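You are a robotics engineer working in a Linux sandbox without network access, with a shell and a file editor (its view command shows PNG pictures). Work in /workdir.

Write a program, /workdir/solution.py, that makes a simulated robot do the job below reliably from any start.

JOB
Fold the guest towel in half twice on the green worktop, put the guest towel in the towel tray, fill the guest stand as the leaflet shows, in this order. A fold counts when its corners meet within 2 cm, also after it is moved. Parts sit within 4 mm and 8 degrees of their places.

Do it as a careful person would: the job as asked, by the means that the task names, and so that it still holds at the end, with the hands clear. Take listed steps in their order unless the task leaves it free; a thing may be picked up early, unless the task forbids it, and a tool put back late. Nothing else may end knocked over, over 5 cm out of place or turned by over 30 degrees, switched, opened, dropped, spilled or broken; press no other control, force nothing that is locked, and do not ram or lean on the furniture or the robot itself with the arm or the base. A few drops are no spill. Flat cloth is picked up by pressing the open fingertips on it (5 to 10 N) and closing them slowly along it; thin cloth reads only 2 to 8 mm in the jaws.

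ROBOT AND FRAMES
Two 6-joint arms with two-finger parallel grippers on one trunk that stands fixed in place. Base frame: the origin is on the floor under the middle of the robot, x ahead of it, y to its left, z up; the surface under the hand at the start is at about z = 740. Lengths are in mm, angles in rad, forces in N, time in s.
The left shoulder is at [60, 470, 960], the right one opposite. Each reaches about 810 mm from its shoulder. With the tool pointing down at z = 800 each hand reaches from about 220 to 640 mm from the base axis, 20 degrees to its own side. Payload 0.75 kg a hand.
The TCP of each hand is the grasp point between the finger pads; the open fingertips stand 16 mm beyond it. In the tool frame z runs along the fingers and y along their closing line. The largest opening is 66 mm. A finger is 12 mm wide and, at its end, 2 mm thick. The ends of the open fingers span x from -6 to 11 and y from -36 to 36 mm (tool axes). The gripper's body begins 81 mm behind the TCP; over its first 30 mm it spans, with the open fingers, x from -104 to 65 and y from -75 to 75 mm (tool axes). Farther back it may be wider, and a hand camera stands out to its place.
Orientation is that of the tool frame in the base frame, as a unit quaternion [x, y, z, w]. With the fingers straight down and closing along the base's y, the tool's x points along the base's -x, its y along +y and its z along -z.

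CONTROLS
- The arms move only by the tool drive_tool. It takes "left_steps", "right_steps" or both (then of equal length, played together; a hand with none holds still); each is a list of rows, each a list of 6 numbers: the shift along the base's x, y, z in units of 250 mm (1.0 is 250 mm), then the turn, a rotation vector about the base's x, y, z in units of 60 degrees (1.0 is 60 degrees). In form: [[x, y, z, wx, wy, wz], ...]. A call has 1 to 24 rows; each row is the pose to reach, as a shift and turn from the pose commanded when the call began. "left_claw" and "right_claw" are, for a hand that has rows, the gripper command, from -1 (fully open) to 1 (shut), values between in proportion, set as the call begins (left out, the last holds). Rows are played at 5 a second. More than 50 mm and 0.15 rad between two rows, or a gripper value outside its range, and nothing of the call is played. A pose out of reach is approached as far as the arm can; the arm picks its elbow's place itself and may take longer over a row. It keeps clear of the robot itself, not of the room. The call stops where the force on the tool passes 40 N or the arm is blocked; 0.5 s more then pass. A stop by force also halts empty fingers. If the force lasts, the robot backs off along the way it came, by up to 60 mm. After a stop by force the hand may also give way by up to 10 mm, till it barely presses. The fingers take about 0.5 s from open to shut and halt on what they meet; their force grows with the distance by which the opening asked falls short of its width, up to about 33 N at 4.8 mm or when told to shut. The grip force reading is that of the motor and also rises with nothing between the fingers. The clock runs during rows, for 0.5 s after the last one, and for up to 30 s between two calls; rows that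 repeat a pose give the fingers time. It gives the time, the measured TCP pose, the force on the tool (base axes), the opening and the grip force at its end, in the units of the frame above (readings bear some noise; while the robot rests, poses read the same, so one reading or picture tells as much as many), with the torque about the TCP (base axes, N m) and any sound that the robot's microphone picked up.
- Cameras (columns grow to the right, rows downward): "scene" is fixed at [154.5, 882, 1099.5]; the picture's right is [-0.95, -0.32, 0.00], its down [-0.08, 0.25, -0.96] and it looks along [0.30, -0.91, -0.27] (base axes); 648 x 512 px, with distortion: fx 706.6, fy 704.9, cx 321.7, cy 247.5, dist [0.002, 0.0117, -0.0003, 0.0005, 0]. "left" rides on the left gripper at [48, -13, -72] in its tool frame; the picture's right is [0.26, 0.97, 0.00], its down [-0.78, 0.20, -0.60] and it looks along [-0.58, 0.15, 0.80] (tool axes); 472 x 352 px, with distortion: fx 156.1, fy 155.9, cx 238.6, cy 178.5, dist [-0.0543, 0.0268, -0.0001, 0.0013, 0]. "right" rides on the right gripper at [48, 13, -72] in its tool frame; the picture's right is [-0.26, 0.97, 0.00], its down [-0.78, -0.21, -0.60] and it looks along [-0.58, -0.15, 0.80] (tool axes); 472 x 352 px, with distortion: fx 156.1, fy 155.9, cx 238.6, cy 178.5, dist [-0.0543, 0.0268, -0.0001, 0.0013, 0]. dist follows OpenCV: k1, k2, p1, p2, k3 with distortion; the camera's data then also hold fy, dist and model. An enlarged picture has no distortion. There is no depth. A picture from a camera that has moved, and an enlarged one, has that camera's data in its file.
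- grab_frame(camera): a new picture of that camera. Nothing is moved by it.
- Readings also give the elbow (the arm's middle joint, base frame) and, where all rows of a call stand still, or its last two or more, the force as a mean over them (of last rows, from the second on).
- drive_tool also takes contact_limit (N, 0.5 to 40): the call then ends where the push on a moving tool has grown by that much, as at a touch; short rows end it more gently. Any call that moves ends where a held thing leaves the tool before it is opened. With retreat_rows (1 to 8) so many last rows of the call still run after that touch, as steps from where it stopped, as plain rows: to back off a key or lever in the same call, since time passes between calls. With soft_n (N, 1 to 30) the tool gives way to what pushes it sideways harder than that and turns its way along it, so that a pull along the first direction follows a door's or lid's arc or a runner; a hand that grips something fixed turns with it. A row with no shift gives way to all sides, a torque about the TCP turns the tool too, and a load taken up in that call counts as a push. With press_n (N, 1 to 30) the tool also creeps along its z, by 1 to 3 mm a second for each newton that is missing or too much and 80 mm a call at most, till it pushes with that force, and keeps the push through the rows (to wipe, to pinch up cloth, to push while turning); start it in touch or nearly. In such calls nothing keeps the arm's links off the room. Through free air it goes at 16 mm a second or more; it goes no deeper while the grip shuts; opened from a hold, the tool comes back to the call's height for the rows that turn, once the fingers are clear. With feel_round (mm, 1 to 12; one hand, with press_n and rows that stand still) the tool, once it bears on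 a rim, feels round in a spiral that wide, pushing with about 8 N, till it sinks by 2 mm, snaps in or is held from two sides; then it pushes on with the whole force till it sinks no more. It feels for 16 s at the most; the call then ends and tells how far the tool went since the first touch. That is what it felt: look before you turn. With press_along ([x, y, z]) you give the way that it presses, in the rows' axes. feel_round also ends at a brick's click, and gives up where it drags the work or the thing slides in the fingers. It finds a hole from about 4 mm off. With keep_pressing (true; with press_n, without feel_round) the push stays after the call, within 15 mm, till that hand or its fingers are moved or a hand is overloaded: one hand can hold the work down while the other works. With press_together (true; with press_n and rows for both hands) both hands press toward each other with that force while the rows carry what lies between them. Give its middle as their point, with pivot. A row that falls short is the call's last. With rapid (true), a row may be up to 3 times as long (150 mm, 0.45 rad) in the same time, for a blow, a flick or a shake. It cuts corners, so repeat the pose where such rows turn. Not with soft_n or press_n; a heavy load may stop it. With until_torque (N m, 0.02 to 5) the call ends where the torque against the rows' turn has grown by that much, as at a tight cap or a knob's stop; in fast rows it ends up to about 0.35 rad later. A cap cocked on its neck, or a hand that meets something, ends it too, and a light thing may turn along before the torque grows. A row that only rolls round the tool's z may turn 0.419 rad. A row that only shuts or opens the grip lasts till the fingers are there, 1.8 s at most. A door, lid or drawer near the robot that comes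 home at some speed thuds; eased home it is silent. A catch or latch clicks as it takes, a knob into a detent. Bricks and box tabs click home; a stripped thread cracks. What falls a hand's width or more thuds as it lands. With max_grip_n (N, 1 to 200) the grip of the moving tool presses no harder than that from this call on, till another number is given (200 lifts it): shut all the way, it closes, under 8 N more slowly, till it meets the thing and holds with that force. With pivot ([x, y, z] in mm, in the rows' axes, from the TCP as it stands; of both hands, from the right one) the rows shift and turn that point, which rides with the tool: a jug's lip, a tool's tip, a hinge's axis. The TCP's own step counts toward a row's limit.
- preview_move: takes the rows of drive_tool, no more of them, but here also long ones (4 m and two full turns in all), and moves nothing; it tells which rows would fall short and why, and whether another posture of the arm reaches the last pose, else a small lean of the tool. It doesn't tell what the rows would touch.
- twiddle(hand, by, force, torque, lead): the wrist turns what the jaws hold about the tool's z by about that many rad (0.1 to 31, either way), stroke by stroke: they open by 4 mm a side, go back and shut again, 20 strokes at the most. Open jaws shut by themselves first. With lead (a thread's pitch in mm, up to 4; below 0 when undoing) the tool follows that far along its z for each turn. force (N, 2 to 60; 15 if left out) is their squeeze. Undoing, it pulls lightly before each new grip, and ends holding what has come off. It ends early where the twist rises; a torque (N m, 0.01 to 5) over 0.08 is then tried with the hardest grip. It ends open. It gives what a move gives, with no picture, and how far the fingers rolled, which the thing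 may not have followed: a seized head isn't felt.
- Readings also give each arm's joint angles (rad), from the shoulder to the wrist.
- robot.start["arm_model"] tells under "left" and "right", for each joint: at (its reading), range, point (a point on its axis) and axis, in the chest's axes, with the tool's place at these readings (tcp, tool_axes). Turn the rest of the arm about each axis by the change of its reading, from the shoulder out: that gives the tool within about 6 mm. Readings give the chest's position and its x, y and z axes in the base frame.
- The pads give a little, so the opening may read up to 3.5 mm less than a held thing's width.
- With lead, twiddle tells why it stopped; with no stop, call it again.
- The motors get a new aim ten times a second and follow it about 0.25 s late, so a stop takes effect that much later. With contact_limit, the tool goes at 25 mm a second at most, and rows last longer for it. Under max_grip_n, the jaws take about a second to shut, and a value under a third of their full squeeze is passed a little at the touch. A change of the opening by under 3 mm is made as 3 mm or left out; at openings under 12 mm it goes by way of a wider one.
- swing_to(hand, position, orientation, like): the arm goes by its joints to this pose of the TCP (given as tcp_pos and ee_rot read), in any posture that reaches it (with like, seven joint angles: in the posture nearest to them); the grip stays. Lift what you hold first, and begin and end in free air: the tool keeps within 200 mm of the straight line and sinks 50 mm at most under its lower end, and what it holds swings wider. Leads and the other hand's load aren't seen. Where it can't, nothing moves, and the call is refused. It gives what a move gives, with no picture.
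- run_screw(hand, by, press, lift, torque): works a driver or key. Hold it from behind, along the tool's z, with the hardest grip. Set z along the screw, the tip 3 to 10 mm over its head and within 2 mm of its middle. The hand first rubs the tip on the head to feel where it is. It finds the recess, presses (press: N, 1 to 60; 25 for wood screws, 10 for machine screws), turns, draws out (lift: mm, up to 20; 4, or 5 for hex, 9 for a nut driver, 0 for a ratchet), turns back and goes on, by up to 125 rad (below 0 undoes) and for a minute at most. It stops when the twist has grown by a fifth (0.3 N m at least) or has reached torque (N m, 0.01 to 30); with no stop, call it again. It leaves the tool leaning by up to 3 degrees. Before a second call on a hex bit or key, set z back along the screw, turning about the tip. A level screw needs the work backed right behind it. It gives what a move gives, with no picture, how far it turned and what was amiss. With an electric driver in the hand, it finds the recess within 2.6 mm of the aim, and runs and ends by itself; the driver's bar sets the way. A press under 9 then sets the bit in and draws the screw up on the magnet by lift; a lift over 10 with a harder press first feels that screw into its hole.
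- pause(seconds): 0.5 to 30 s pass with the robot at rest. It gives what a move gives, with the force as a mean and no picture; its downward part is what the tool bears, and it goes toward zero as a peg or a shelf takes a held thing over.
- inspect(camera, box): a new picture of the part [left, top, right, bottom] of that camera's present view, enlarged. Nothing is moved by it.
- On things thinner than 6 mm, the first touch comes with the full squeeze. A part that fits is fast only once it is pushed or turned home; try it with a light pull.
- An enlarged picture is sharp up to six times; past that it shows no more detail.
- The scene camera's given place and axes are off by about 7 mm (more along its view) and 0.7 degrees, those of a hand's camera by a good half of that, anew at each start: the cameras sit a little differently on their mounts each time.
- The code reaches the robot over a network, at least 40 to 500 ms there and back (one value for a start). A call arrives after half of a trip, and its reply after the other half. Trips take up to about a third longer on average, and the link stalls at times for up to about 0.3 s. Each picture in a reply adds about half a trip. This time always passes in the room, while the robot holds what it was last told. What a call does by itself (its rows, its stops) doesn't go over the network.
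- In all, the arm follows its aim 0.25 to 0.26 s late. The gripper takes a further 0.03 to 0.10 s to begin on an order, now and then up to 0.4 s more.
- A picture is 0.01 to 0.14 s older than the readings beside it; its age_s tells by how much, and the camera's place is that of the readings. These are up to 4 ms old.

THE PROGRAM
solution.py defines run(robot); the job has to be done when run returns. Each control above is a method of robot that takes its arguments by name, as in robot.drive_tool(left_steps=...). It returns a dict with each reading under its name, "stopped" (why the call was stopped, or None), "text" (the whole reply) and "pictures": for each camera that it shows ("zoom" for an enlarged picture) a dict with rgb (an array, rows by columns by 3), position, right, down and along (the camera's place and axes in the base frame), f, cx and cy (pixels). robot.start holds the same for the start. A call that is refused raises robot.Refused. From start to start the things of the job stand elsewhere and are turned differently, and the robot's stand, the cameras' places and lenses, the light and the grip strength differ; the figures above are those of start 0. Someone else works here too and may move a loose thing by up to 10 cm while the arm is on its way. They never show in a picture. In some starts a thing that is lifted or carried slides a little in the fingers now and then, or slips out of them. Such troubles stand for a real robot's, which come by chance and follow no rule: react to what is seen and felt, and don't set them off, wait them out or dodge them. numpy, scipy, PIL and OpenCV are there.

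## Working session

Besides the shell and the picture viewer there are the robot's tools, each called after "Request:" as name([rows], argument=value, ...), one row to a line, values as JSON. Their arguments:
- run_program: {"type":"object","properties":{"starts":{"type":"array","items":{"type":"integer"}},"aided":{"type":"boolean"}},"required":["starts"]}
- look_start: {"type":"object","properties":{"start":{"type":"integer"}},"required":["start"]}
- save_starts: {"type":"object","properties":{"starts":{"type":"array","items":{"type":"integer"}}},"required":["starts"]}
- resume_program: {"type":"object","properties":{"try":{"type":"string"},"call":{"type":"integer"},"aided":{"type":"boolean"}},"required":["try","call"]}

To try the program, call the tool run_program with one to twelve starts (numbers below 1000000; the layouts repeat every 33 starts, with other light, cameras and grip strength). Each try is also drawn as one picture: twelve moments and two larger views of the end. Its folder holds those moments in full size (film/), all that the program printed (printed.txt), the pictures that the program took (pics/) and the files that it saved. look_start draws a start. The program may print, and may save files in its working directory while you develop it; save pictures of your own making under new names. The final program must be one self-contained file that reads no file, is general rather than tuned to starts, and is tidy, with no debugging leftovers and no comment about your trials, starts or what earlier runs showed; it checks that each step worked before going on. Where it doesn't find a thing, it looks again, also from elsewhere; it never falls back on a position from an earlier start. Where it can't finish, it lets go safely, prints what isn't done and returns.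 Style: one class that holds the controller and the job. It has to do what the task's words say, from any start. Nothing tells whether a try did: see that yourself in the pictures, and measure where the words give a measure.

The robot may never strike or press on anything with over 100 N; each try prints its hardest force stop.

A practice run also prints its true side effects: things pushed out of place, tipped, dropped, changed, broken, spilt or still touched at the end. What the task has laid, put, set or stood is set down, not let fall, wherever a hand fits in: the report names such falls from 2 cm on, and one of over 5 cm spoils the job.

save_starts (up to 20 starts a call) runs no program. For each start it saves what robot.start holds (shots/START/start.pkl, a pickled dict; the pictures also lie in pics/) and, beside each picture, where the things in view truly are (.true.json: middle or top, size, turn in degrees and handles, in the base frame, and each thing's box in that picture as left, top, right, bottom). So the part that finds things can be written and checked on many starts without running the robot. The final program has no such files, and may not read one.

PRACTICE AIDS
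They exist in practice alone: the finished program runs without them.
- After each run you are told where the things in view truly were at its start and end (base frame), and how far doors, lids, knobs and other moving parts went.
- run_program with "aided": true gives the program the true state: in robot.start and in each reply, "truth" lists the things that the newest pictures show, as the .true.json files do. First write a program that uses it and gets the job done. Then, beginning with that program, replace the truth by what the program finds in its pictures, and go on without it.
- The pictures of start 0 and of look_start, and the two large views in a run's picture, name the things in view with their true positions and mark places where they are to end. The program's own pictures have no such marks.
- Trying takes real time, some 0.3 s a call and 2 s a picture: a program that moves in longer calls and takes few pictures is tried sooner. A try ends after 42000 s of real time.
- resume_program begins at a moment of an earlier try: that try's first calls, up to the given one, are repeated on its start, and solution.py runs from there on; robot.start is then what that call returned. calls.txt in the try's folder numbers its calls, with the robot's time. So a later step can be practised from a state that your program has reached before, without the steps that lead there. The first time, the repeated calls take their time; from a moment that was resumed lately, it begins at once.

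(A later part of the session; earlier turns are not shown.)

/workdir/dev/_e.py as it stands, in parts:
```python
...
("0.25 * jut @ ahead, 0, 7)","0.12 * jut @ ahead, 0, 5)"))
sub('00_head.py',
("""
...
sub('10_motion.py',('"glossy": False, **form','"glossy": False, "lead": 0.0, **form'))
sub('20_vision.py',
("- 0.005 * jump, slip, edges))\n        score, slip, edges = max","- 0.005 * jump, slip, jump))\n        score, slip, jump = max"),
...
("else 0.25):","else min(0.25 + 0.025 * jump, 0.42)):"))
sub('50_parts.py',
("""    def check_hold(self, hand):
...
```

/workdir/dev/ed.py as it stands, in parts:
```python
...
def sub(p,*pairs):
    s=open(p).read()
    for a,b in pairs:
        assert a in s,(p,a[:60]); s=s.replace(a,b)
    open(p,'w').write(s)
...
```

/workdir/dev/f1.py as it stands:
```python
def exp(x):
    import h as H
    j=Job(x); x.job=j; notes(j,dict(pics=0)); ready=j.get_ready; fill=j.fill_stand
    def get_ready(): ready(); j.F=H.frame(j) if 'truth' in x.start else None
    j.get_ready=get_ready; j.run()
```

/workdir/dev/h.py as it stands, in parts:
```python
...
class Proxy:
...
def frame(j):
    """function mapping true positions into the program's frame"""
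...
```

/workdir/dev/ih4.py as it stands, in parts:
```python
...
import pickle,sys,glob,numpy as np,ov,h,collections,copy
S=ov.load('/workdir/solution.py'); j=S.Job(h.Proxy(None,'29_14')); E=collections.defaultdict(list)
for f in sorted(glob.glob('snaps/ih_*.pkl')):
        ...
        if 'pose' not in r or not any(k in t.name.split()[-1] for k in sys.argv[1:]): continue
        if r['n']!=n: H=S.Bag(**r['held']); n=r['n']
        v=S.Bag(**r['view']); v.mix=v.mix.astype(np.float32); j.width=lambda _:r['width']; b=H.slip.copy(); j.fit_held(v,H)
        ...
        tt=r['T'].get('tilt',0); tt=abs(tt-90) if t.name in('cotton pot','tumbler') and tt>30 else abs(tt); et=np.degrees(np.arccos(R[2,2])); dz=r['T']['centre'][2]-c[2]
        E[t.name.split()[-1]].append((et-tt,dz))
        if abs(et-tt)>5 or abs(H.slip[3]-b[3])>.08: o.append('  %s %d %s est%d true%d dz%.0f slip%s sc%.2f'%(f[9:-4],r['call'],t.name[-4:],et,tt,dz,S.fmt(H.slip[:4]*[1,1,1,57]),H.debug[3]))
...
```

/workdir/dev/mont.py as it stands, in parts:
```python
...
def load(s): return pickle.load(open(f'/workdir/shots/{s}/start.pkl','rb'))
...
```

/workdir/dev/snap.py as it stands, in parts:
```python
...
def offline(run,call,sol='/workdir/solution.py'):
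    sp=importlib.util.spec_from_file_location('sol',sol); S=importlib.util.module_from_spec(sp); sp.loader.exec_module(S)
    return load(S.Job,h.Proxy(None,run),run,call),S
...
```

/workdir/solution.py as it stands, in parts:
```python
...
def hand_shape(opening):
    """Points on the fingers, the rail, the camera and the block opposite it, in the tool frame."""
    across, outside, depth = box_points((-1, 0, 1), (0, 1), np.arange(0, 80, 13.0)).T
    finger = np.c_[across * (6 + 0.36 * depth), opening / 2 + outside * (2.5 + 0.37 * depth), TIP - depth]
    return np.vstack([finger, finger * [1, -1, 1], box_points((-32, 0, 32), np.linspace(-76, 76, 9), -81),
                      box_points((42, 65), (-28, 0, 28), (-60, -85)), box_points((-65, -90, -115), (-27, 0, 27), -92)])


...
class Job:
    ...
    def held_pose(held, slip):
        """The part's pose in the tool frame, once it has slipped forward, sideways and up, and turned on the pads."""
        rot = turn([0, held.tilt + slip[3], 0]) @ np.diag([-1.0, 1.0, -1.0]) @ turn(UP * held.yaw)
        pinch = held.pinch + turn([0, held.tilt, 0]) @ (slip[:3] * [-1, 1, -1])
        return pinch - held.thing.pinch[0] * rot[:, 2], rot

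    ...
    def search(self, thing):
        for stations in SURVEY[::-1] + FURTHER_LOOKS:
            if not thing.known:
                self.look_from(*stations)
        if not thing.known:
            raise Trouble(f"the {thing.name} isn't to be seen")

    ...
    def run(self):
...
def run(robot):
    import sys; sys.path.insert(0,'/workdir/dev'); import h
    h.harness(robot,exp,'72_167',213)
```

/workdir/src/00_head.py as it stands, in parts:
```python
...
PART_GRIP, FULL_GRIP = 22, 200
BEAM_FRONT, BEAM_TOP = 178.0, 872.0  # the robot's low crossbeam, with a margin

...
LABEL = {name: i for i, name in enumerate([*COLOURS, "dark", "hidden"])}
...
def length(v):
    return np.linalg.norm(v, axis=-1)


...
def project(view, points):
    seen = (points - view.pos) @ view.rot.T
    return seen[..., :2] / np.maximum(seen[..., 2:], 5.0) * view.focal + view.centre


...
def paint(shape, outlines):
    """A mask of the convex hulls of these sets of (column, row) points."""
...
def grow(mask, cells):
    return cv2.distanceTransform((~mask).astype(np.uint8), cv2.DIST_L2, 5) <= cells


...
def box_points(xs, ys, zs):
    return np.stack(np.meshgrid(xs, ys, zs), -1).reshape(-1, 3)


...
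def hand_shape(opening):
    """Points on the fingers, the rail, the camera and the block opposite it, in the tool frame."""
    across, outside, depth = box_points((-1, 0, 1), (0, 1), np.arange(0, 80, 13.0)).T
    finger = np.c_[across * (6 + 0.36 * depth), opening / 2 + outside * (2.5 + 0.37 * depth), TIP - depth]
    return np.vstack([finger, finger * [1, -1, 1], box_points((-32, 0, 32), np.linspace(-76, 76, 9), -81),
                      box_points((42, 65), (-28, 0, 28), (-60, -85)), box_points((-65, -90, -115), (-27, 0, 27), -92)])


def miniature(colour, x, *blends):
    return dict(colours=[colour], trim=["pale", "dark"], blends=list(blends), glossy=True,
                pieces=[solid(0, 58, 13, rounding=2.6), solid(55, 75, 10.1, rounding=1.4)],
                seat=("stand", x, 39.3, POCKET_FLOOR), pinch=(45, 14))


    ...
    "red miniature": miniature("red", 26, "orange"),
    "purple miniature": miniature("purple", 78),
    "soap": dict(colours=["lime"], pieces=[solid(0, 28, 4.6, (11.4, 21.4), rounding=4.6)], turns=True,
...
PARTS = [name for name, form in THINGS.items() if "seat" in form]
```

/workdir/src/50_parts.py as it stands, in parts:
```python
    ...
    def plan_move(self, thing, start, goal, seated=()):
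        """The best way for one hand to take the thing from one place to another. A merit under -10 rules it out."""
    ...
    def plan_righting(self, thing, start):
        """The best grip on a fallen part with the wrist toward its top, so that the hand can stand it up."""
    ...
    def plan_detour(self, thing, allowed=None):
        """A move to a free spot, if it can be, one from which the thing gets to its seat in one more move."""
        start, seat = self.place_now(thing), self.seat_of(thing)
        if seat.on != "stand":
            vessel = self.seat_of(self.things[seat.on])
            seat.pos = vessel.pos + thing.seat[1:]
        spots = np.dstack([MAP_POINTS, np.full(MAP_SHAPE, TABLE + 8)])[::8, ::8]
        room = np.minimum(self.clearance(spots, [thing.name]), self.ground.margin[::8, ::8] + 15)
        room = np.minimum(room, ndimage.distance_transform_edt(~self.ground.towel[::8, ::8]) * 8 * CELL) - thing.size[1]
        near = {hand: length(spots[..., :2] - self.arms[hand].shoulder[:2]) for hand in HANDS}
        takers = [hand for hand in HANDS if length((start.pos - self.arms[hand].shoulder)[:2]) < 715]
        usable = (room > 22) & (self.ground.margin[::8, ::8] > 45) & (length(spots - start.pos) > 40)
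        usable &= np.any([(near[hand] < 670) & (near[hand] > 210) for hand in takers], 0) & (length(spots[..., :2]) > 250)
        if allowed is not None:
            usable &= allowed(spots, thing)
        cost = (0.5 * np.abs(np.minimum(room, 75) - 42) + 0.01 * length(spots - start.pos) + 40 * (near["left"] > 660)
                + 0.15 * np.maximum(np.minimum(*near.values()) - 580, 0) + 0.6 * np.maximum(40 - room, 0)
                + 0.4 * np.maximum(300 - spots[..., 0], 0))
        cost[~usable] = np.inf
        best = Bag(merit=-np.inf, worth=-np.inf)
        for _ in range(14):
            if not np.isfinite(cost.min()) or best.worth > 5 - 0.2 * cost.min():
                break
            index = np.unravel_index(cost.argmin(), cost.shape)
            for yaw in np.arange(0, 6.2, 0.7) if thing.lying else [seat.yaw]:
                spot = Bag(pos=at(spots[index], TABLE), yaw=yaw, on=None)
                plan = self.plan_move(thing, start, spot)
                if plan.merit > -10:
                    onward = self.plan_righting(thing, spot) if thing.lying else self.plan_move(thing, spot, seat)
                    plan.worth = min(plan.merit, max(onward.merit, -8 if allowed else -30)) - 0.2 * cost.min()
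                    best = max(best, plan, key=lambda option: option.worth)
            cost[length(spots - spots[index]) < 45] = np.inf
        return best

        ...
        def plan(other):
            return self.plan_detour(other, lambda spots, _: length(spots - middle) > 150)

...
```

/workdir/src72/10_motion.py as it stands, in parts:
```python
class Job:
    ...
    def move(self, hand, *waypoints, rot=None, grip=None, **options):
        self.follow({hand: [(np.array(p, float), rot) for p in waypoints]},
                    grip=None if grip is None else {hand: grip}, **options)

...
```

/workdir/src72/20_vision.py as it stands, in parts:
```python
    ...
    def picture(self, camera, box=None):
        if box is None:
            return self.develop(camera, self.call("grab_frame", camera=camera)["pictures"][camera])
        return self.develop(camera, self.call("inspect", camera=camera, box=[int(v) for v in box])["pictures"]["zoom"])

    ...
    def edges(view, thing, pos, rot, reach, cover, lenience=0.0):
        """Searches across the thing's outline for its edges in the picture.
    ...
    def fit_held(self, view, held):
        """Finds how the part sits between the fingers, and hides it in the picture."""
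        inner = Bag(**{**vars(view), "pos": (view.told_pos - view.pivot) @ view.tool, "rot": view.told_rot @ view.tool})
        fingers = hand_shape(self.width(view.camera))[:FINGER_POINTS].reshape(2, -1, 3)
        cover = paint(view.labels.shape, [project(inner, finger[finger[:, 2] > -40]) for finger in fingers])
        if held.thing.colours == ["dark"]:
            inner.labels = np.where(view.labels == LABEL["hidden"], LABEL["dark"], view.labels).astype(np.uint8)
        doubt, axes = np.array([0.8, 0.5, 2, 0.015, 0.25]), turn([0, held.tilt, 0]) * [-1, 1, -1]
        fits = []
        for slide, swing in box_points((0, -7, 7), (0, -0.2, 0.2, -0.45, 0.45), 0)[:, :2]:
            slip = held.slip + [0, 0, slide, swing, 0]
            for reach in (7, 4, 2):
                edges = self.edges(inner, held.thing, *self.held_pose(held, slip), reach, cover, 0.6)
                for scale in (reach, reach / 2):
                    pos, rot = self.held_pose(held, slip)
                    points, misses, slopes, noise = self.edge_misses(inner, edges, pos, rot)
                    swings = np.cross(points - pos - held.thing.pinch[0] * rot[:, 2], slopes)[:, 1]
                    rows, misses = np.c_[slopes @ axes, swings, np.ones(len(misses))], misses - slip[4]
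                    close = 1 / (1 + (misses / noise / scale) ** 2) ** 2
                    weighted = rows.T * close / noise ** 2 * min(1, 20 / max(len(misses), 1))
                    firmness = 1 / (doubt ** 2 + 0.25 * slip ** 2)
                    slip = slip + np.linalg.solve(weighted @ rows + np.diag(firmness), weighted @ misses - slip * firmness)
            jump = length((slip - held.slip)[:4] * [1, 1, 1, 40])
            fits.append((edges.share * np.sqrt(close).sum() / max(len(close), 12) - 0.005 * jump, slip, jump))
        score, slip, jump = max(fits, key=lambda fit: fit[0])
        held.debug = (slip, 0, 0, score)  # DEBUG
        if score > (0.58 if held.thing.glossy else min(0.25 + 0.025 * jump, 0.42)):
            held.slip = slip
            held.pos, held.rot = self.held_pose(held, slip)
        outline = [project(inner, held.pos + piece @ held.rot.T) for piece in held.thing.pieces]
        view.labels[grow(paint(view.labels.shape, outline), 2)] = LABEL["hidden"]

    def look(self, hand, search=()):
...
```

```bash
cd /workdir/dev; python3 - <<'E'
from ed import *
sub('50_parts.py',
('''                if plan.merit > -10:
                    onward = self.plan_righting(thing, spot) if thing.lying else self.plan_move(thing, spot, seat)
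                    plan.worth = min(plan.merit, max(onward.merit, -8 if allowed else -30)) - 0.2 * cost.min()
''','''                if plan.merit > -10:
                    plan.worth = min(plan.merit, onward(spot)) - 0.2 * cost.min()
'''),
('''gets to its seat in one more move."""
''','''gets to its seat in one more move."""
        def onward(spot):
            if thing.lying:
                return max(self.plan_righting(thing, spot).merit, -30)
            earlier = PARTS[:PARTS.index(thing.name)]
            merit = self.plan_move(thing, spot, seat, earlier).merit
            if merit > -8:
                return merit
            return max(merit, -60 if self.plan_move(thing, spot, spot, earlier).merit < -5 else -8 if allowed else -30)

'''))
E
./build.sh f1.py; sed -n 20,82p ../runs/072_start174/out.txt | cut -c1-170; sed -n 236,240p ../runs/072_start174/calls.txt | cut -c1-400
```

```text
124 t239 crown [[180,2.8],[334,3.1]] C[[127,192,100],[-4,86,6],[21,-259,39],[-43,-97,5]]
128 t248 pressed [[1.5,1.2,-0.3]]
130 t253 pinched  l0.2{0:[3,-1,-16]} r4.4{1:[20,-1,5]}
TROUBLE 132 Mishap: the towel slipped out
CYCLE {} {mid=[428,-36,740] way=0.55 mer=21 roo=26}
158 t317 pressed [[1.4,3.7,4.8]]
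160 t322 pinched  r4.6{0:[23,-46,25]}
167 t338 tip [-2.5,7.4,-1.5] 399
169 t342 tip [0.21,3.1,-1.2] 399
171 t344 tip [-0.23,2.1,-1.1] 398
173 t354 took 389 l0.4{2:[-32,23,40],3:[6,-2,-10]} r4.4{}
176 t363 passed  C[[48,172,340],[-107,37,246],[59,99,441],[26,135,643]]
181 t371 tip [-2.2,6.5,4.1] 417
183 t374 tip [-2.1,7.5,4.3] 417
185 t377 tip [-2.2,11,4.4] 417
187 t382 took 411 l0.4{3:[6,-1,-12]} r2.2{1:[13,-3,-8]}
188 t387 diagonal right C[[-76,-96,148],[-207,-202,325],[-106,113,126],[-88,221,331]]
193 t399 crown [[314,2.0],[198,2.5]] C[[-49,-70,3],[107,-245,24],[-38,108,5],[128,194,94]]
199 t411 pressed [[-0.5,-1.6,-1.2]]
201 t415 pinched  l0.4{3:[7,-1,-13]} r3.7{2:[15,-4,-10]}
204 t425 edge  C[[-151,162,58],[-198,-112,53],[-178,-113,441],[-163,142,440]]
212 t444 dump [[[537,185],2.1],[[411,-193],3.5],[[409,-193],1.4],[[269,47],3.8],[[644,-49],4.9]] C[[-93,150,3],[-101,-128,3],[54,-100,13],[105,148,14]]
216 t450 hover [[-94,153],[-99,-123]] C[[-93,150,3],[-101,-128,3],[54,-100,13],[105,148,14]]
221 t460 pressed [[1.6,0.2,-1.1],[0.3,-0.4,1]]
223 t468 pinched  l5.7{0:[16,-4,9]} r4.2{1:[24,10,9]}
225 t475 hang  C[[-174,127,401],[-174,-150,406],[-149,-156,35],[-144,118,30]]
230 t485 back [None,[-91,-119]] C[[-23,130,68],[-32,-152,63],[-94,-122,7],[-89,155,3]]
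233 t489 back [[-86,155],[-93,-119]] C[[7,150,81],[2,-132,69],[-93,-122,7],[-89,155,3]]
236 t493 back [[-86,155],[-90,-121]] C[[-52,147,39],[-64,-135,33],[-94,-122,7],[-89,155,3]]
  SHORT 237 ["l(row 3: the arm would meet the robot's body; short by 11.0 mm and 0.0 rad)"]
  SHORT 238 ["l(row 1: the arm would meet the robot's body; short by 17.0 mm and 0.017 rad)"]
TROUBLE 238 Mishap: a pose is out of reach
CYCLE {} {mid=[428,-36,740] way=0.55 mer=21 roo=26}
263 t544 pressed [[0.9,1.4,5.3]]
265 t548 pinched  r9.5{}
275 t570 tip [-6.0,13,-0.59] 298
277 t573 tip [0.69,1.3,0.86] 297
279 t576 tip [1.1,0.25,0.69] 297
281 t581 took 293 l2.2{0:[-6,-17,16],3:[10,-2,-1]} r9.5{}
283 t588 passed  C[[-11,30,336],[-76,44,228],[92,43,449],[24,120,649]]
288 t597 tip [0.49,7.8,3.8] 435
290 t600 tip [0.6,10,3.9] 435
292 t602 tip [0.61,12,4.1] 435
294 t608 took 426 l2.2{3:[8,-1,-4]} r2.6{1:[18,1,-11]}
296 t614 diagonal right C[[-127,-74,107],[-210,-203,325],[-110,75,106],[-84,222,318]]
301 t626 crown [[329,1.9],[219,2.6]] C[[-80,-66,3],[116,-261,3],[-46,69,8],[127,189,89]]
306 t636 pressed [[0.3,0.5,-1.1]]
308 t640 pinched  l2.2{3:[8,0,-5]} r2.9{2:[6,-2,-10]}
311 t651 edge  C[[-149,125,43],[-128,-140,62],[-177,-108,451],[-160,142,430]]
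319 t670 dump [[[529,170],1.9],[[267,23],2.1],[[420,-204],3.6],[[420,-207],2.2],[[265,23],3.7],[[653,-58],7.4]] C[[-106,134,3],[-97,-144,3],[56,-121,13],[99,138,12]]
323 t675 hover [[-107,136],[-95,-141]] C[[-106,134,3],[-97,-144,3],[56,-121,13],[99,138,12]]
327 t684 pressed [[0.3,-0.2,-1.3],[-0.8,0.3,1]]
329 t688 pinched  l4.2{0:[17,-3,8]} r3.7{1:[18,5,3]}
331 t696 hang  C[[-173,130,399],[-171,-147,419],[-145,-175,48],[-171,101,26]]
336 t705 back [[-88,138],[-82,-136]] C[[-22,129,69],[-31,-148,76],[-84,-140,6],[-89,138,3]]
339 t709 back [[-88,138],[-79,-136]] C[[-52,132,36],[-57,-147,42],[-85,-140,6],[-89,138,3]]
340 t712 end  C[[-66,131,19],[-67,-148,24],[-88,-140,7],[-89,138,3]]
  SHORT 341 ["l(row 1: the arm would meet the robot's body; short by 7.0 mm and 0.0 rad)"]
  SHORT 342 ["l(row 1: the arm would meet the robot's body; short by 17.0 mm and 0.035 rad)"]
TROUBLE 342 Mishap: a pose is out of reach
CYCLE {} {mid=[436,-28,740] way=0.6 mer=21 roo=27}
365 t760 pressed [[2.1,2.2,5.3]]
367 t765 pinched  r9.2{}
236 494.5 s grab_frame
237 496.4 s drive_tool
238 497.5 s drive_tool
239 499.6 s drive_tool
240 501.3 s drive_tool
```

```bash
cd /workdir/dev; timeout 550 python3 lay.py > /tmp/lay_new.txt; cat /tmp/lay_new.txt | cut -d'}' -f2 | cat -n; cat /tmp/ih165.txt
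```

```text
     1	 purL13 redL11 soaL12 tumL13 potL11 2s
     2	 bluL13 tumL14 yelL12 redL13 purL12 tumL11 soaL6 4s
     3	 redL13 purL13 soaL11 tumL12 2s
     4	 bluL12 purL13 tumL13 potL11 soaR13* 3s
     5	 yelL12 redL12 cotL13 soaL13 tumL12 2s
     6	 bluL14 redL12 cotL13 tumL11 soaR11 soaL12 3s
     7	 redL12 cotL12 soaL13 potL8 2s
     8	 tumL14 bluL10 cotL11 redL13 tumL12 purL11 soaR12* 5s
     9	 yelL13 redL12 potL13 soaL11 tumL10 2s
    10	 purL14 cotL11 soaL9 1s
    11	 tumL14 bluL13 yelL10 redL11 tumL12 purL13 soaR12* 7s
    12	 bluL12 yelL12 cotL13 tumL13 soaL11 potR13 4s
    13	 bluL12 redL12 cotL11 soaL12 potL12 2s
    14	 yelL12 tumL10 soaL9 1s
    15	 bluL13 yelL13 potL12 soaL8 2s
    16	 bluL11 soaL11 tumL11 1s
    17	 tumL13 purL12 soaL13 tumL12 potL11 2s
    18	 bluL14 yelL12 purL14 tumL12 soaL7 3s
    19	 tumL14 purL13 cotL9 redL10 potR12* soaR13* tumR13* 16s
    20	 tumL14 redL12 soaL12 potR13 tumL10 3s
    21	 bluL13 cotL13 tumL11 potL13 soaL9 redR11* 8s
    22	 bluL11 redL13 potL10 soaL9 tumL12 2s
    23	 bluL12 purL13 potL13 soaL9 2s
    24	 bluL11 redL12 soaL11 tumL13 2s
    25	 bluL13 yelL12 redL11 purL13 cotL12 tumL13 4s
    26	 bluL12 tumL12 soaL9 1s
    27	 yelL14 purL13 soaL11 potL11 tumL10 2s
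    28	 bluL13 redL12 potL12 soaL8 2s
    29	 cotL12 redL12 tumL12 potL13 soaR7* 4s
    30	 yelL12 purL11 tumL12 potL11 soaL9 2s
    31	 tumL13 yelL13 redL11 potL12 2s
    32	 bluL14 tumL13 redL12 soaL12 2s
    33	 tumL13 yelL12 cotL12 potL12 tumL14 soaL9 bluR11* 11s
72_165 633 of 633 73
```

```bash
cd /workdir/runs; grep -H "SHORT\|TROUBLE" 069*/out.txt 070*/out.txt 072*/out.txt | grep -v "no way" | cut -c1-190
```

```text
069_start100/out.txt:  SHORT 202 ['r(row 6: joint 5 at its end ; short by 18.0 mm and 0.052 rad)']
069_start105/out.txt:TROUBLE 237 Mishap: the fingers don't get hold of the hem
069_start105/out.txt:TROUBLE 330 Mishap: the towel's hem doesn't lie flat
069_start117/out.txt:TROUBLE 269 Mishap: the towel's corners don't meet
069_start117/out.txt:TROUBLE 419 Mishap: the towel's corners don't meet
069_start117/out.txt:  SHORT 599 ["l(row 1: the arm can't take that pose from this posture; short by 0.0 mm and 0.07", 'r(row 1: the arm is stretched; short by 0.0 mm and 0.07 rad)']
069_start117/out.txt:TROUBLE 634 Mishap: the towel's corners don't meet
069_start117/out.txt:TROUBLE 865 Mishap: the towel's corners don't meet
069_start117/out.txt:  SHORT 1011 ["l(row 1: the arm can't take that pose from this posture; short by 0.0 mm and 0.07"]
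069_start117/out.txt:TROUBLE 1068 Mishap: the towel's corners don't meet
069_start121/out.txt:TROUBLE 222 Mishap: the towel's corners don't meet
069_start121/out.txt:  SHORT 388 ["r(row 6: the arm can't take that pose from this posture; short by 7.0 mm and 0.01"]
069_start121/out.txt:  SHORT 389 ["r(row 1: the arm can't take that pose from this posture; short by 15.0 mm and 0.0"]
069_start121/out.txt:  SHORT 390 ["r(row 1: the arm can't take that pose from this posture; short by 9.0 mm and 0.03"]
069_start121/out.txt:  SHORT 393 ["r(row 4: the arm can't take that pose from this posture; short by 3.0 mm and 0.14"]
069_start121/out.txt:  SHORT 398 ['r(row 6: joint 4 at its end ; short by 11.0 mm and 0.087 rad)']
069_start121/out.txt:  SHORT 399 ['r(row 1: joint 4 at its end ; short by 17.0 mm and 0.105 rad)']
069_start121/out.txt:TROUBLE 404 Mishap: a pose is out of reach
069_start121/out.txt:TROUBLE 635 Mishap: the towel's corners don't meet
069_start121/out.txt:TROUBLE 796 Mishap: the towel's corners don't meet
069_start121/out.txt:TROUBLE 985 Mishap: stopped in row 5 (left hand): the arm was blocked (hand on the other arm); the commanded pose is now the measured one
069_start121/out.txt:TROUBLE 1135 Mishap: stopped in row 5 (right hand): the force on the tool passed its limit at 40 N (the readings are from after the stop) (hand on the other arm); the co
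069_start121/out.txt:TROUBLE 1298 Mishap: the towel's corners don't meet
069_start121/out.txt:TROUBLE 1380 Mishap: the towel's hem doesn't lie flat
069_start121/out.txt:TROUBLE 1485 Mishap: the fingers don't get hold of the hem
069_start121/out.txt:TROUBLE 1615 Mishap: the towel's corners don't meet
069_start127/out.txt:TROUBLE 228 Mishap: the towel's corners don't meet
069_start127/out.txt:  SHORT 335 ["l(row 8: the arm can't take that pose from this posture; short by 16.0 mm and 0.1"]
069_start127/out.txt:  SHORT 336 ["l(row 1: the arm can't take that pose from this posture; short by 4.0 mm and 0.10"]
069_start127/out.txt:  SHORT 337 ["l(row 1: the arm can't take that pose from this posture; short by 3.0 mm and 0.08"]
069_start127/out.txt:  SHORT 338 ["l(row 1: the arm can't take that pose from this posture; short by 3.0 mm and 0.12"]
069_start127/out.txt:TROUBLE 455 Mishap: the towel's corners don't meet
069_start127/out.txt:TROUBLE 688 Mishap: the towel's hem doesn't lie flat
069_start127/out.txt:  SHORT 822 ['l(row 2: joint 2 at its end ; short by 0.0 mm and 0.0 rad)']
069_start127/out.txt:  SHORT 837 ['l(row 2: joint 2 at its end ; short by 0.0 mm and 0.0 rad)']
069_start127/out.txt:TROUBLE 845 Mishap: the towel's hem doesn't lie flat
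069_start127/out.txt:TROUBLE 1226 Mishap: the soap doesn't get to its place
069_start127/out.txt:TROUBLE 1314 Mishap: the soap doesn't get to its place
069_start127/out.txt:TROUBLE 1481 Mishap: the red miniature isn't in its place
069_start131/out.txt:  SHORT 214 ["l(row 1: the arm can't take that pose from this posture; short by 0.0 mm and 0.05"]
069_start131/out.txt:TROUBLE 270 Mishap: the towel's corners don't meet
069_start131/out.txt:TROUBLE 501 Mishap: the towel doesn't fall open
069_start131/out.txt:  SHORT 634 ["l(row 1: the arm can't take that pose from this posture; short by 0.0 mm and 0.07"]
069_start131/out.txt:TROUBLE 639 Mishap: the towel's hem doesn't lie flat
070_start141/out.txt:TROUBLE 193 Mishap: the towel's corners don't meet
070_start141/out.txt:  SHORT 376 ["l(row 1: the arm can't take that pose from this posture; short by 0.0 mm and 0.05"]
070_start141/out.txt:TROUBLE 432 Mishap: the towel's corners don't meet
070_start148/out.txt:TROUBLE 173 Mishap: stopped in row 6 (left hand): the force on the tool passed its limit at 40 N (the readings are from after the stop); the commanded pose is now the me
070_start148/out.txt:  SHORT 220 ["r(row 1: the arm can't take that pose from this posture; short by 0.0 mm and 0.05"]
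070_start150/out.txt:TROUBLE 214 Mishap: the towel's hem doesn't lie flat
070_start150/out.txt:  SHORT 287 ["l(row 1: the arm can't take that pose from this posture; short by 0.0 mm and 0.05"]
070_start150/out.txt:  SHORT 409 ["l(row 13: the arm can't take that pose from this posture; short by 15.0 mm and 0."]
070_start150/out.txt:  SHORT 410 ["l(row 1: the arm can't take that pose from this posture; short by 14.0 mm and 0.0"]
070_start150/out.txt:  SHORT 411 ["l(row 1: the arm can't take that pose from this posture; short by 22.0 mm and 0.1"]
070_start150/out.txt:  SHORT 412 ["l(row 1: the arm can't take that pose from this posture; short by 21.0 mm and 0.1"]
070_start150/out.txt:  SHORT 413 ["l(row 1: the arm can't take that pose from this posture; short by 19.0 mm and 0.0"]
070_start150/out.txt:TROUBLE 655 Mishap: a pose is out of reach
070_start150/out.txt:TROUBLE 658 Mishap: a pose is out of reach
070_start154/out.txt:TROUBLE 218 Mishap: the towel's corners don't meet
072_start165/out.txt:TROUBLE 492 Mishap: the purple miniature doesn't get to its place
072_start170/out.txt:TROUBLE 217 Mishap: the towel's corners don't meet
072_start174/out.txt:TROUBLE 132 Mishap: the towel slipped out
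072_start174/out.txt:  SHORT 237 ["l(row 3: the arm would meet the robot's body; short by 11.0 mm and 0.0 rad)"]
072_start174/out.txt:  SHORT 238 ["l(row 1: the arm would meet the robot's body; short by 17.0 mm and 0.017 rad)"]
072_start174/out.txt:TROUBLE 238 Mishap: a pose is out of reach
072_start174/out.txt:  SHORT 341 ["l(row 1: the arm would meet the robot's body; short by 7.0 mm and 0.0 rad)"]
072_start174/out.txt:  SHORT 342 ["l(row 1: the arm would meet the robot's body; short by 17.0 mm and 0.035 rad)"]
072_start174/out.txt:TROUBLE 342 Mishap: a pose is out of reach
072_start174/out.txt:  SHORT 475 ["l(row 1: the arm would meet the robot's body; short by 4.0 mm and 0.0 rad)"]
072_start174/out.txt:  SHORT 476 ["l(row 1: the arm would meet the robot's body; short by 14.0 mm and 0.035 rad)"]
```

```bash
cd /workdir/dev; cat jl.py; python3 jl.py 72_174:234:240 72_174:339:344 | cut -c1-260; python3 ih4.py miniature | cut -c1-150
```

```text
from u import *
for r in sys.argv[1:]:
    r,a,b=r.split(':'); st,log=pickle.load(open(rundir(r)+'/log.pkl','rb'))
    for i in range(int(a),int(b)+1):
        l=log[i-1]
        if l[0] in('grab_frame','inspect'): continue
        s=l[4]; print(i,*['%s%s q%s w%.0f'%(h[0],np.round(s[h+'_tcp_pos']).astype(int).tolist(),np.round(s[h+'_joint angles'],1)[[0,1,3,4,5,6]].tolist(),s[h+'_gripper_width']) for h in('left','right') if h+'_steps' in l[1] or l[1].get('hand')==h],(s.get('stopped') or '')[11:60],[t[t.index('(row'):][:90] for t in l[2]['text'].split('\n') if 'out of reach' in t and '(row' in t] or '')
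234 l[303, 38, 794] q[1.3, 0.6, 1.7, -0.9, 0.7, 0.7] w6 r[421, -168, 789] q[0.6, 0.5, 1.9, 0.8, 0.4, -2.4] w4  
237 l[294, 33, 782] q[1.3, 0.7, 1.7, -0.9, 0.8, 0.8] w6 r[412, -174, 771] q[0.6, 0.5, 1.9, 0.7, 0.4, -2.3] w4  ["(row 3: the arm would meet the robot's body; short by 11.0 mm and 0.0 rad)"]
238 l[294, 33, 782] q[1.3, 0.7, 1.7, -0.9, 0.8, 0.8] w6 r[408, -176, 762] q[0.6, 0.6, 1.9, 0.7, 0.4, -2.3] w4  ["(row 1: the arm would meet the robot's body; short by 17.0 mm and 0.017 rad)"]
239 l[295, 36, 775] q[1.1, 0.6, 1.8, -0.1, 0.4, 0.1] w6 r[417, -182, 761] q[0.6, 0.7, 1.6, 0.4, 0.9, -1.9] w4  
240 l[295, 36, 775] q[1.1, 0.6, 1.8, -0.1, 0.4, 0.1] w66 r[417, -187, 759] q[0.5, 0.7, 1.6, 0.4, 0.9, -1.9] w66  
340 l[300, 17, 774] q[1.3, 0.7, 1.6, -0.8, 0.8, 0.8] w4 r[426, -182, 767] q[0.5, 0.6, 1.9, 0.9, 0.4, -2.6] w4  
341 l[294, 17, 771] q[1.3, 0.7, 1.6, -0.8, 0.8, 0.8] w18 r[426, -191, 769] q[0.5, 0.6, 1.9, 0.9, 0.4, -2.6] w18  ["(row 1: the arm would meet the robot's body; short by 7.0 mm and 0.0 rad)"]
342 l[292, 16, 772] q[1.3, 0.7, 1.6, -0.8, 0.8, 0.8] w18 r[422, -186, 778] q[0.5, 0.5, 2.0, 0.9, 0.4, -2.6] w18  ["(row 1: the arm would meet the robot's body; short by 17.0 mm and 0.035 rad)"]
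343 l[293, 18, 768] q[1.1, 0.6, 1.7, -0.1, 0.4, 0.2] w18 r[425, -195, 783] q[0.5, 0.7, 1.6, 0.3, 1.0, -1.9] w18  
344 l[293, 18, 768] q[1.1, 0.6, 1.7, -0.1, 0.4, 0.2] w66 r[425, -195, 783] q[0.5, 0.7, 1.6, 0.3, 1.0, -1.9] w66  
  72_165 413 ture est25 true0 dz-6 slip[0.43,-1.2,3.9,-25] sc0.62
  72_165 416 ture est25 true1 dz-6 slip[0.43,-1.2,3.9,-25] sc0.55
  72_165 423 ture est24 true1 dz-6 slip[0.45,-1.7,3.9,-25] sc0.70
  72_165 426 ture est24 true25 dz-0 slip[-0.01,-0.13,0.13,-0.03] sc0.67
  72_165 432 ture est24 true1 dz-6 slip[0.44,-0.88,4.2,-25] sc0.65
  72_165 435 ture est25 true26 dz-1 slip[0.12,-0.05,0.12,-0.15] sc0.64
  72_165 442 ture est24 true1 dz-6 slip[0.47,-1.2,4.2,-25] sc0.62
  72_165 445 ture est25 true25 dz-1 slip[0.14,-0.27,0.18,-0.13] sc0.64
  72_165 456 ture est24 true0 dz-5 slip[0.57,-0.34,3.4,-25] sc0.75
miniature 268 [4.19 2.  ] 8
```

```bash
cd /workdir/dev; cat > bm.py <<'E'
import glob,pickle,numpy as np,ov,h,re
from scipy.spatial.transform import Rotation as R
S=ov.load('/workdir/solution.py')
import subprocess
fs=subprocess.run("grep -l 'meet the robot' /workdir/runs/0[3-7]*/out.txt",shell=True,capture_output=True,text=True).stdout.split()
for f in fs:
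    try: st,log=pickle.load(open(f.replace('out.txt','log.pkl'),'rb'))
    except Exception as e: continue
    for i,l in enumerate(log):
        if l[0]!='drive_tool' or not isinstance(l[2],dict): continue
        for t in l[2]['text'].split('\n'):
            if "meet the robot" in t:
                hd='left' if 'left' in t[:40] else 'right'; s=l[4]; p=np.array(s[hd+'_tcp_pos']); r=R.from_quat(s[hd+'_ee_rot']).as_matrix()
                P=p+S.hand_shape(66)[84:]@r.T; k=np.argmin(np.maximum(P[:,0]-178,P[:,2]-872))
                print(f[14:26],i+1,hd[0],p.round(),'z',r[:,2].round(2),'x',r[:,0].round(2),'worst',P[k].round(),S.hand_shape(66)[84:][k],'wrist',(p-200*r[:,2]).round(),re.search(r'short by [\d.]+',t)[0])
E
python3 bm.py | tail -30 | cut -c1-220
```

```text
037_start8/o 159 r [251.  82. 771.] z [ 0.1   0.34 -0.93] x [-0.1  -0.93 -0.35] worst [165.  35. 832.] [ 32.  76. -81.] wrist [232.  14. 958.] short by 16.0
037_start8/o 165 r [254.  82. 772.] z [ 0.1   0.34 -0.93] x [-0.11 -0.93 -0.35] worst [167.  34. 832.] [ 32.  76. -81.] wrist [234.  13. 958.] short by 7.0
037_start8/o 166 r [254.  82. 772.] z [ 0.1   0.34 -0.93] x [-0.11 -0.93 -0.35] worst [167.  35. 832.] [ 32.  76. -81.] wrist [234.  13. 958.] short by 15.0
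037_start8/o 167 r [254.  82. 772.] z [ 0.1   0.34 -0.93] x [-0.11 -0.93 -0.35] worst [167.  35. 832.] [ 32.  76. -81.] wrist [234.  13. 958.] short by 13.0
037_start8/o 168 r [254.  82. 772.] z [ 0.1   0.34 -0.93] x [-0.11 -0.93 -0.35] worst [167.  35. 832.] [ 32.  76. -81.] wrist [234.  13. 958.] short by 15.0
037_start8/o 169 r [254.  82. 772.] z [ 0.1   0.34 -0.93] x [-0.11 -0.93 -0.35] worst [167.  35. 832.] [ 32.  76. -81.] wrist [234.  13. 958.] short by 16.0
037_start8/o 175 r [255.  84. 776.] z [ 0.1   0.35 -0.93] x [-0.1  -0.93 -0.36] worst [168.  36. 835.] [ 32.  76. -81.] wrist [234.  14. 962.] short by 4.0
037_start8/o 176 r [255.  84. 776.] z [ 0.1   0.35 -0.93] x [-0.1  -0.93 -0.36] worst [168.  36. 835.] [ 32.  76. -81.] wrist [234.  14. 962.] short by 20.0
037_start8/o 177 r [255.  84. 776.] z [ 0.1   0.35 -0.93] x [-0.1  -0.93 -0.36] worst [168.  36. 835.] [ 32.  76. -81.] wrist [234.  14. 962.] short by 20.0
037_start8/o 183 r [255.  84. 776.] z [ 0.1   0.35 -0.93] x [-0.11 -0.93 -0.36] worst [168.  36. 836.] [ 32.  76. -81.] wrist [234.  15. 963.] short by 5.0
037_start8/o 184 r [255.  84. 776.] z [ 0.1   0.35 -0.93] x [-0.11 -0.93 -0.36] worst [168.  36. 836.] [ 32.  76. -81.] wrist [234.  15. 963.] short by 21.0
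037_start8/o 185 r [255.  84. 776.] z [ 0.1   0.35 -0.93] x [-0.11 -0.93 -0.36] worst [168.  36. 836.] [ 32.  76. -81.] wrist [234.  15. 963.] short by 22.0
037_start8/o 191 r [253.  84. 772.] z [ 0.1   0.35 -0.93] x [-0.1  -0.93 -0.36] worst [166.  36. 831.] [ 32.  76. -81.] wrist [232.  14. 958.] short by 6.0
037_start8/o 192 r [253.  84. 772.] z [ 0.1   0.35 -0.93] x [-0.1  -0.93 -0.36] worst [166.  36. 831.] [ 32.  76. -81.] wrist [232.  14. 958.] short by 15.0
037_start8/o 193 r [253.  84. 772.] z [ 0.1   0.35 -0.93] x [-0.1  -0.93 -0.36] worst [166.  36. 831.] [ 32.  76. -81.] wrist [232.  14. 958.] short by 13.0
037_start8/o 194 r [253.  84. 772.] z [ 0.1   0.35 -0.93] x [-0.1  -0.93 -0.36] worst [166.  36. 831.] [ 32.  76. -81.] wrist [232.  14. 958.] short by 16.0
037_start8/o 195 r [253.  84. 772.] z [ 0.1   0.35 -0.93] x [-0.1  -0.93 -0.36] worst [166.  36. 831.] [ 32.  76. -81.] wrist [232.  14. 958.] short by 15.0
037_start8/o 196 r [253.  84. 772.] z [ 0.1   0.35 -0.93] x [-0.1  -0.93 -0.36] worst [166.  36. 831.] [ 32.  76. -81.] wrist [232.  14. 958.] short by 13.0
037_start8/o 197 r [253.  84. 772.] z [ 0.1   0.35 -0.93] x [-0.1  -0.93 -0.36] worst [166.  36. 831.] [ 32.  76. -81.] wrist [232.  14. 958.] short by 14.0
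037_start8/o 198 r [253.  84. 772.] z [ 0.1   0.35 -0.93] x [-0.1  -0.93 -0.36] worst [166.  36. 831.] [ 32.  76. -81.] wrist [232.  14. 958.] short by 17.0
037_start8/o 199 r [253.  84. 772.] z [ 0.1   0.35 -0.93] x [-0.1  -0.93 -0.36] worst [166.  36. 831.] [ 32.  76. -81.] wrist [232.  14. 958.] short by 20.0
037_start8/o 200 r [253.  84. 772.] z [ 0.1   0.35 -0.93] x [-0.1  -0.93 -0.36] worst [166.  36. 831.] [ 32.  76. -81.] wrist [232.  14. 958.] short by 21.0
072_start174 237 l [294.  33. 782.] z [ 0.56 -0.05 -0.83] x [-0.32  0.9  -0.28] worst [181.  34. 803.] [ 32. -76. -81.] wrist [182.  43. 948.] short by 11.0
072_start174 238 l [294.  33. 782.] z [ 0.56 -0.05 -0.83] x [-0.32  0.91 -0.28] worst [181.  34. 803.] [ 32. -76. -81.] wrist [182.  43. 948.] short by 17.0
072_start174 341 l [294.  17. 771.] z [ 0.55 -0.01 -0.83] x [-0.38  0.88 -0.27] worst [181.  11. 793.] [ 32. -76. -81.] wrist [183.  20. 937.] short by 7.0
072_start174 342 l [292.  16. 772.] z [ 0.55 -0.01 -0.83] x [-0.39  0.88 -0.27] worst [179.  10. 794.] [ 32. -76. -81.] wrist [182.  18. 938.] short by 17.0
072_start174 475 l [294.  28. 772.] z [ 0.56 -0.02 -0.83] x [-0.36  0.89 -0.26] worst [180.  24. 794.] [ 32. -76. -81.] wrist [183.  32. 939.] short by 4.0
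072_start174 476 l [293.  27. 772.] z [ 0.55 -0.02 -0.83] x [-0.36  0.89 -0.27] worst [180.  23. 794.] [ 32. -76. -81.] wrist [182.  31. 939.] short by 14.0
072_start174 477 l [293.  27. 772.] z [ 0.55 -0.02 -0.83] x [-0.36  0.89 -0.27] worst [180.  23. 794.] [ 32. -76. -81.] wrist [182.  31. 939.] short by 17.0
072_start174 478 l [293.  27. 772.] z [ 0.55 -0.02 -0.83] x [-0.36  0.89 -0.27] worst [180.  23. 794.] [ 32. -76. -81.] wrist [182.  31. 939.] short by 14.0
```

```bash
cd /workdir/dev; python3 - <<'E'
from ed import *
sub('00_head.py',("BEAM_FRONT, BEAM_TOP = 178.0, 872.0","BEAM_FRONT, BEAM_TOP = 176.0, 872.0"),
('''np.linspace(-76, 76, 9), -81),
                      box_points((42, 65), (-28, 0, 28), (-60, -85)), box_points((-65, -90, -115), (-27, 0, 27), -92)])''',
'''np.linspace(-76, 76, 9), -81),
                      box_points((-32, 32), (-76, 76), -111), box_points((42, 65), (-28, 0, 28), (-60, -85)),
                      box_points((-65, -90, -115), (-27, 0, 27), -92)])'''))
E
./build.sh f1.py; cat > ih5.py <<'E'
import pickle,sys,glob,numpy as np,ov,h,cv2
S=ov.load('/workdir/solution.py'); j=S.Job(h.Proxy(None,'29_14'))
R=[r for r in pickle.load(open('snaps/ih_72_165.pkl','rb')) if r['call'] in (413,423,456,426)]
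pal=np.array([(60,140,60),(220,220,220),(150,230,60),(0,170,170),(40,60,230),(150,50,200),(220,30,30),(250,140,0),(170,120,60),(240,230,0),(50,50,50),(0,0,0)],np.uint8)
ims=[]
for r in R:
    v=S.Bag(**r['view']); H=S.Bag(**r['held']); inner=S.Bag(**{**vars(v),"pos":(v.told_pos-v.pivot)@v.tool,"rot":v.told_rot@v.tool})
    im=cv2.resize(pal[v.labels],None,fx=4,fy=4,interpolation=cv2.INTER_NEAREST)
    for slip,c in((H.slip,(255,255,255)),(r['slip'],(255,0,255))):
        p,rot=j.held_pose(H,slip)
        for pc in H.thing.pieces: cv2.polylines(im,[cv2.convexHull((S.project(inner,p+pc@rot.T)*4+2).astype(np.int32))],True,c,1)
    ims.append(im[380:900,740:1140])
cv2.imwrite('/workdir/view/a.png',np.hstack(ims)[...,::-1])
E
python3 ih5.py
```

```text
(no output)
```

View /workdir/view/a.png

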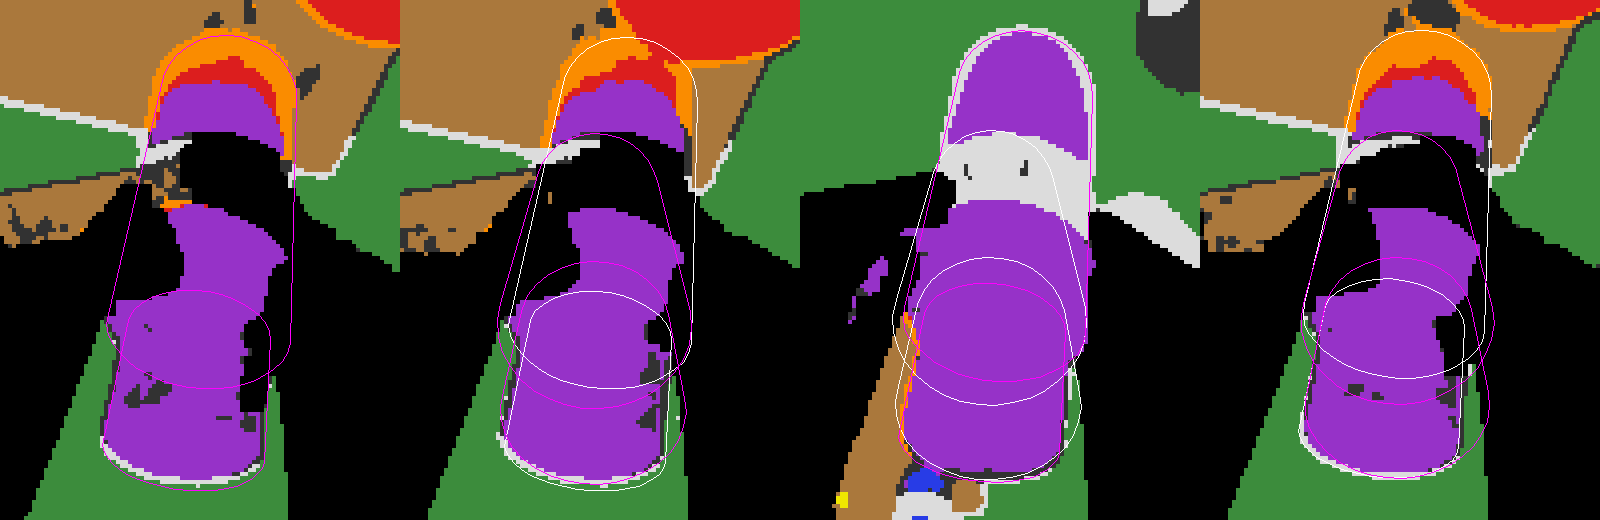

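```bash
cd /workdir/dev; python3 - <<'E'
from ed import *
sub('00_head.py',('miniature("purple", 78)','miniature("purple", 78, "red", "orange")'))
sub('20_vision.py',("        held.debug = (slip, 0, 0, score)  # DEBUG\n","        held.debug = (slip, fits, 0, score)  # DEBUG\n"))
E
./build.sh f1.py; sed -i 's/^        E\[t.name.split()\[-1\]\].append((et-tt,dz))/&\n        f0=max([f[0] for f in H.debug[1] if f[2]<8],default=0); f1=max([f[0] for f in H.debug[1] if f[2]>=8],default=0)\n        if f1>f0-.08 and t.glossy: o.append("  near %s %d %s %.2f %.2f"%(f[9:-4],r["call"],t.name,f0,f1))/' ih4.py; sed -i 's/\[f\[0\] for f in H.debug\[1\] if f\[2\]/[g[0] for g in H.debug[1] if g[2]/g' ih4.py; python3 ih4.py miniature | cut -c1-150
```

```text
  near 69_100 82 yellow miniature 0.38 0.44
  near 69_100 84 yellow miniature 0.45 0.39
  near 70_150 444 red miniature 0.33 0.78
  near 70_150 468 purple miniature 0.49 0.59
  near 72_165 413 purple miniature 0.40 0.62
  72_165 413 ture est25 true0 dz-6 slip[0.43,-1.2,3.9,-25] sc0.62
  near 72_165 416 purple miniature 0.55 0.53
  72_165 416 ture est25 true1 dz-6 slip[0.43,-1.2,3.9,-25] sc0.55
  72_165 423 ture est24 true1 dz-6 slip[0.45,-1.7,3.9,-25] sc0.70
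  near 72_165 426 purple miniature 0.46 0.67
  72_165 426 ture est24 true25 dz-0 slip[-0.01,-0.13,0.13,-0.03] sc0.67
  near 72_165 430 purple miniature 0.51 0.57
  near 72_165 432 purple miniature 0.44 0.65
miniature 268 [4.19 2.  ] 8
```

```bash
cd /workdir/dev; sed -i "s/^        if r\['n'\]!=n: H=S.Bag(\*\*r\['held'\]); n=r\['n'\]/&; H.thing.blends=j.things[t.name].blends/; s/o\[:9\]/o[:14]/" ih4.py; python3 ih4.py miniature | cut -c1-150
```

```text
  near 69_100 82 yellow miniature 0.38 0.44
  near 69_100 84 yellow miniature 0.45 0.39
  near 70_150 444 red miniature 0.33 0.78
  near 70_150 468 purple miniature 0.49 0.58
  near 70_150 470 purple miniature 0.43 0.71
  near 72_165 413 purple miniature 0.65 0.59
  near 72_165 423 purple miniature 0.58 0.66
  72_165 423 ture est24 true1 dz-6 slip[0.48,-1.5,3.9,-25] sc0.66
  near 72_165 426 purple miniature 0.43 0.68
  72_165 426 ture est24 true25 dz-0 slip[-0.01,-0.14,0.12,-0.03] sc0.68
  near 72_165 432 purple miniature 0.67 0.65
  near 72_165 439 purple miniature 0.68 0.66
  near 72_165 442 purple miniature 0.52 0.59
  72_165 442 ture est24 true1 dz-6 slip[0.46,-1.2,4.1,-26] sc0.59
  near 72_165 445 purple miniature 0.40 0.64
  72_165 445 ture est25 true25 dz-1 slip[0.15,-0.27,0.16,-0.15] sc0.64
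  near 72_165 449 purple miniature 0.62 0.69
  72_165 449 ture est24 true1 dz-6 slip[0.82,-0.5,3.2,-25] sc0.69
  near 72_165 452 purple miniature 0.40 0.67
miniature 268 [3.32 1.94] 5
```

```bash
cd /workdir/dev; python3 - <<'E'
from ed import *
sub('20_vision.py',
('''            jump = length((slip - held.slip)[:4] * [1, 1, 1, 40])
            fits.append((edges.share * np.sqrt(close).sum() / max(len(close), 12) - 0.005 * jump, slip, jump))
''','''            jump = length((slip - held.slip)[:4] * [1, 1, 1, 40])
            left_out = (own & ~outline(slip)).sum() / max(own.sum(), 1)
            fits.append((edges.share * np.sqrt(close).sum() / max(len(close), 12) - 0.005 * jump - 2 * left_out, slip, jump))
'''),
('''        """Finds how the part sits between the fingers, and hides it in the picture."""
''','''        """Finds how the part sits between the fingers, and hides it in the picture."""
        def outline(slipped):
            foot, axes = self.held_pose(held, slipped)
            return grow(paint(view.labels.shape, [project(inner, foot + piece @ axes.T) for piece in held.thing.pieces]), 2)

'''),
('''        fits = []
''','''        own, fits = outline(held.slip) & (view.labels == LABEL[held.thing.colours[0]]) & held.thing.glossy, []
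'''),
('''        outline = [project(inner, held.pos + piece @ held.rot.T) for piece in held.thing.pieces]
        view.labels[grow(paint(view.labels.shape, outline), 2)] = LABEL["hidden"]
''','''        view.labels[outline(held.slip)] = LABEL["hidden"]
'''),
("foot, axes = self.held_pose(held, slipped)","foot, frame = self.held_pose(held, slipped)"),("foot + piece @ axes.T","foot + piece @ frame.T"))
E
./build.sh f1.py; python3 ih4.py miniature soap tumbler pot lid cover | cut -c1-150
```

```text
  near 69_100 82 yellow miniature 0.31 0.44
  near 69_100 84 yellow miniature 0.45 0.39
  69_131 1023  lid est0 true14 dz-5 slip[1.1,0.97,2.0,0.24] sc0.52
  69_131 1026  lid est0 true2 dz-0 slip[0.05,-0.5,-1.5,-12] sc0.80
  70_141 805  lid est12 true13 dz-1 slip[0.11,-0.21,0.7,-13] sc0.50
  near 70_150 444 red miniature 0.22 0.78
  near 70_150 468 purple miniature 0.49 0.58
  near 70_150 470 purple miniature 0.42 0.71
  70_160 557  lid est8 true9 dz-1 slip[0.3,-0.11,-2.5,4.6] sc0.61
miniature 268 [0.45 1.77] 0
tumbler 57 [0.71 1.  ] 0
cover 75 [0.59 0.9 ] 0
soap 79 [0.5  0.86] 0
pot 68 [1.29 3.04] 0
lid 172 [1.39 0.83] 1
```

```bash
cd /workdir/dev; time timeout 560 python3 snap.py sol72.py 72_174 609 627; python3 - <<'E'
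import snap as SN, numpy as np
j,S=SN.offline('72_174',627)
for n in ('purple miniature','guest stand','leaflet'):
    print(n,{k:v for k,v in j.robot.truths.get(n,{}).items() if k!='box'})
print(list(j.robot.truths))
E
```

```text
purple miniature {'name': 'purple miniature', 'centre': [571.0, 285.0, 768.0], 'size': [26.0, 26.0, 75.0], 'yaw': 161.0, 'tilt': 63, 'foot_top_z': [734.0, 801.0]}
guest stand {'name': 'guest stand', 'centre': [510.0, 402.0, 751.0], 'size': [208.0, 126.0, 22.0], 'yaw': -86.0, 'tilt': 0, 'foot_top_z': [740.0, 762.0]}
leaflet {'name': 'leaflet', 'centre': [727.0, 257.0, 873.0], 'size': [420.0, 193.0, 265.0], 'yaw': -84.0, 'tilt': 0, 'foot_top_z': [740.0, 1005.0]}
['guest towel', 'green worktop', 'towel tray', 'cotton pot', 'guest tumbler', 'wrapped guest soap', 'blue miniature', 'yellow miniature', 'red miniature', 'purple miniature', 'pot lid', 'tumbler cover', 'guest stand', 'leaflet']
real	1m16.427s
user	1m20.571s
sys	0m0.810s
```

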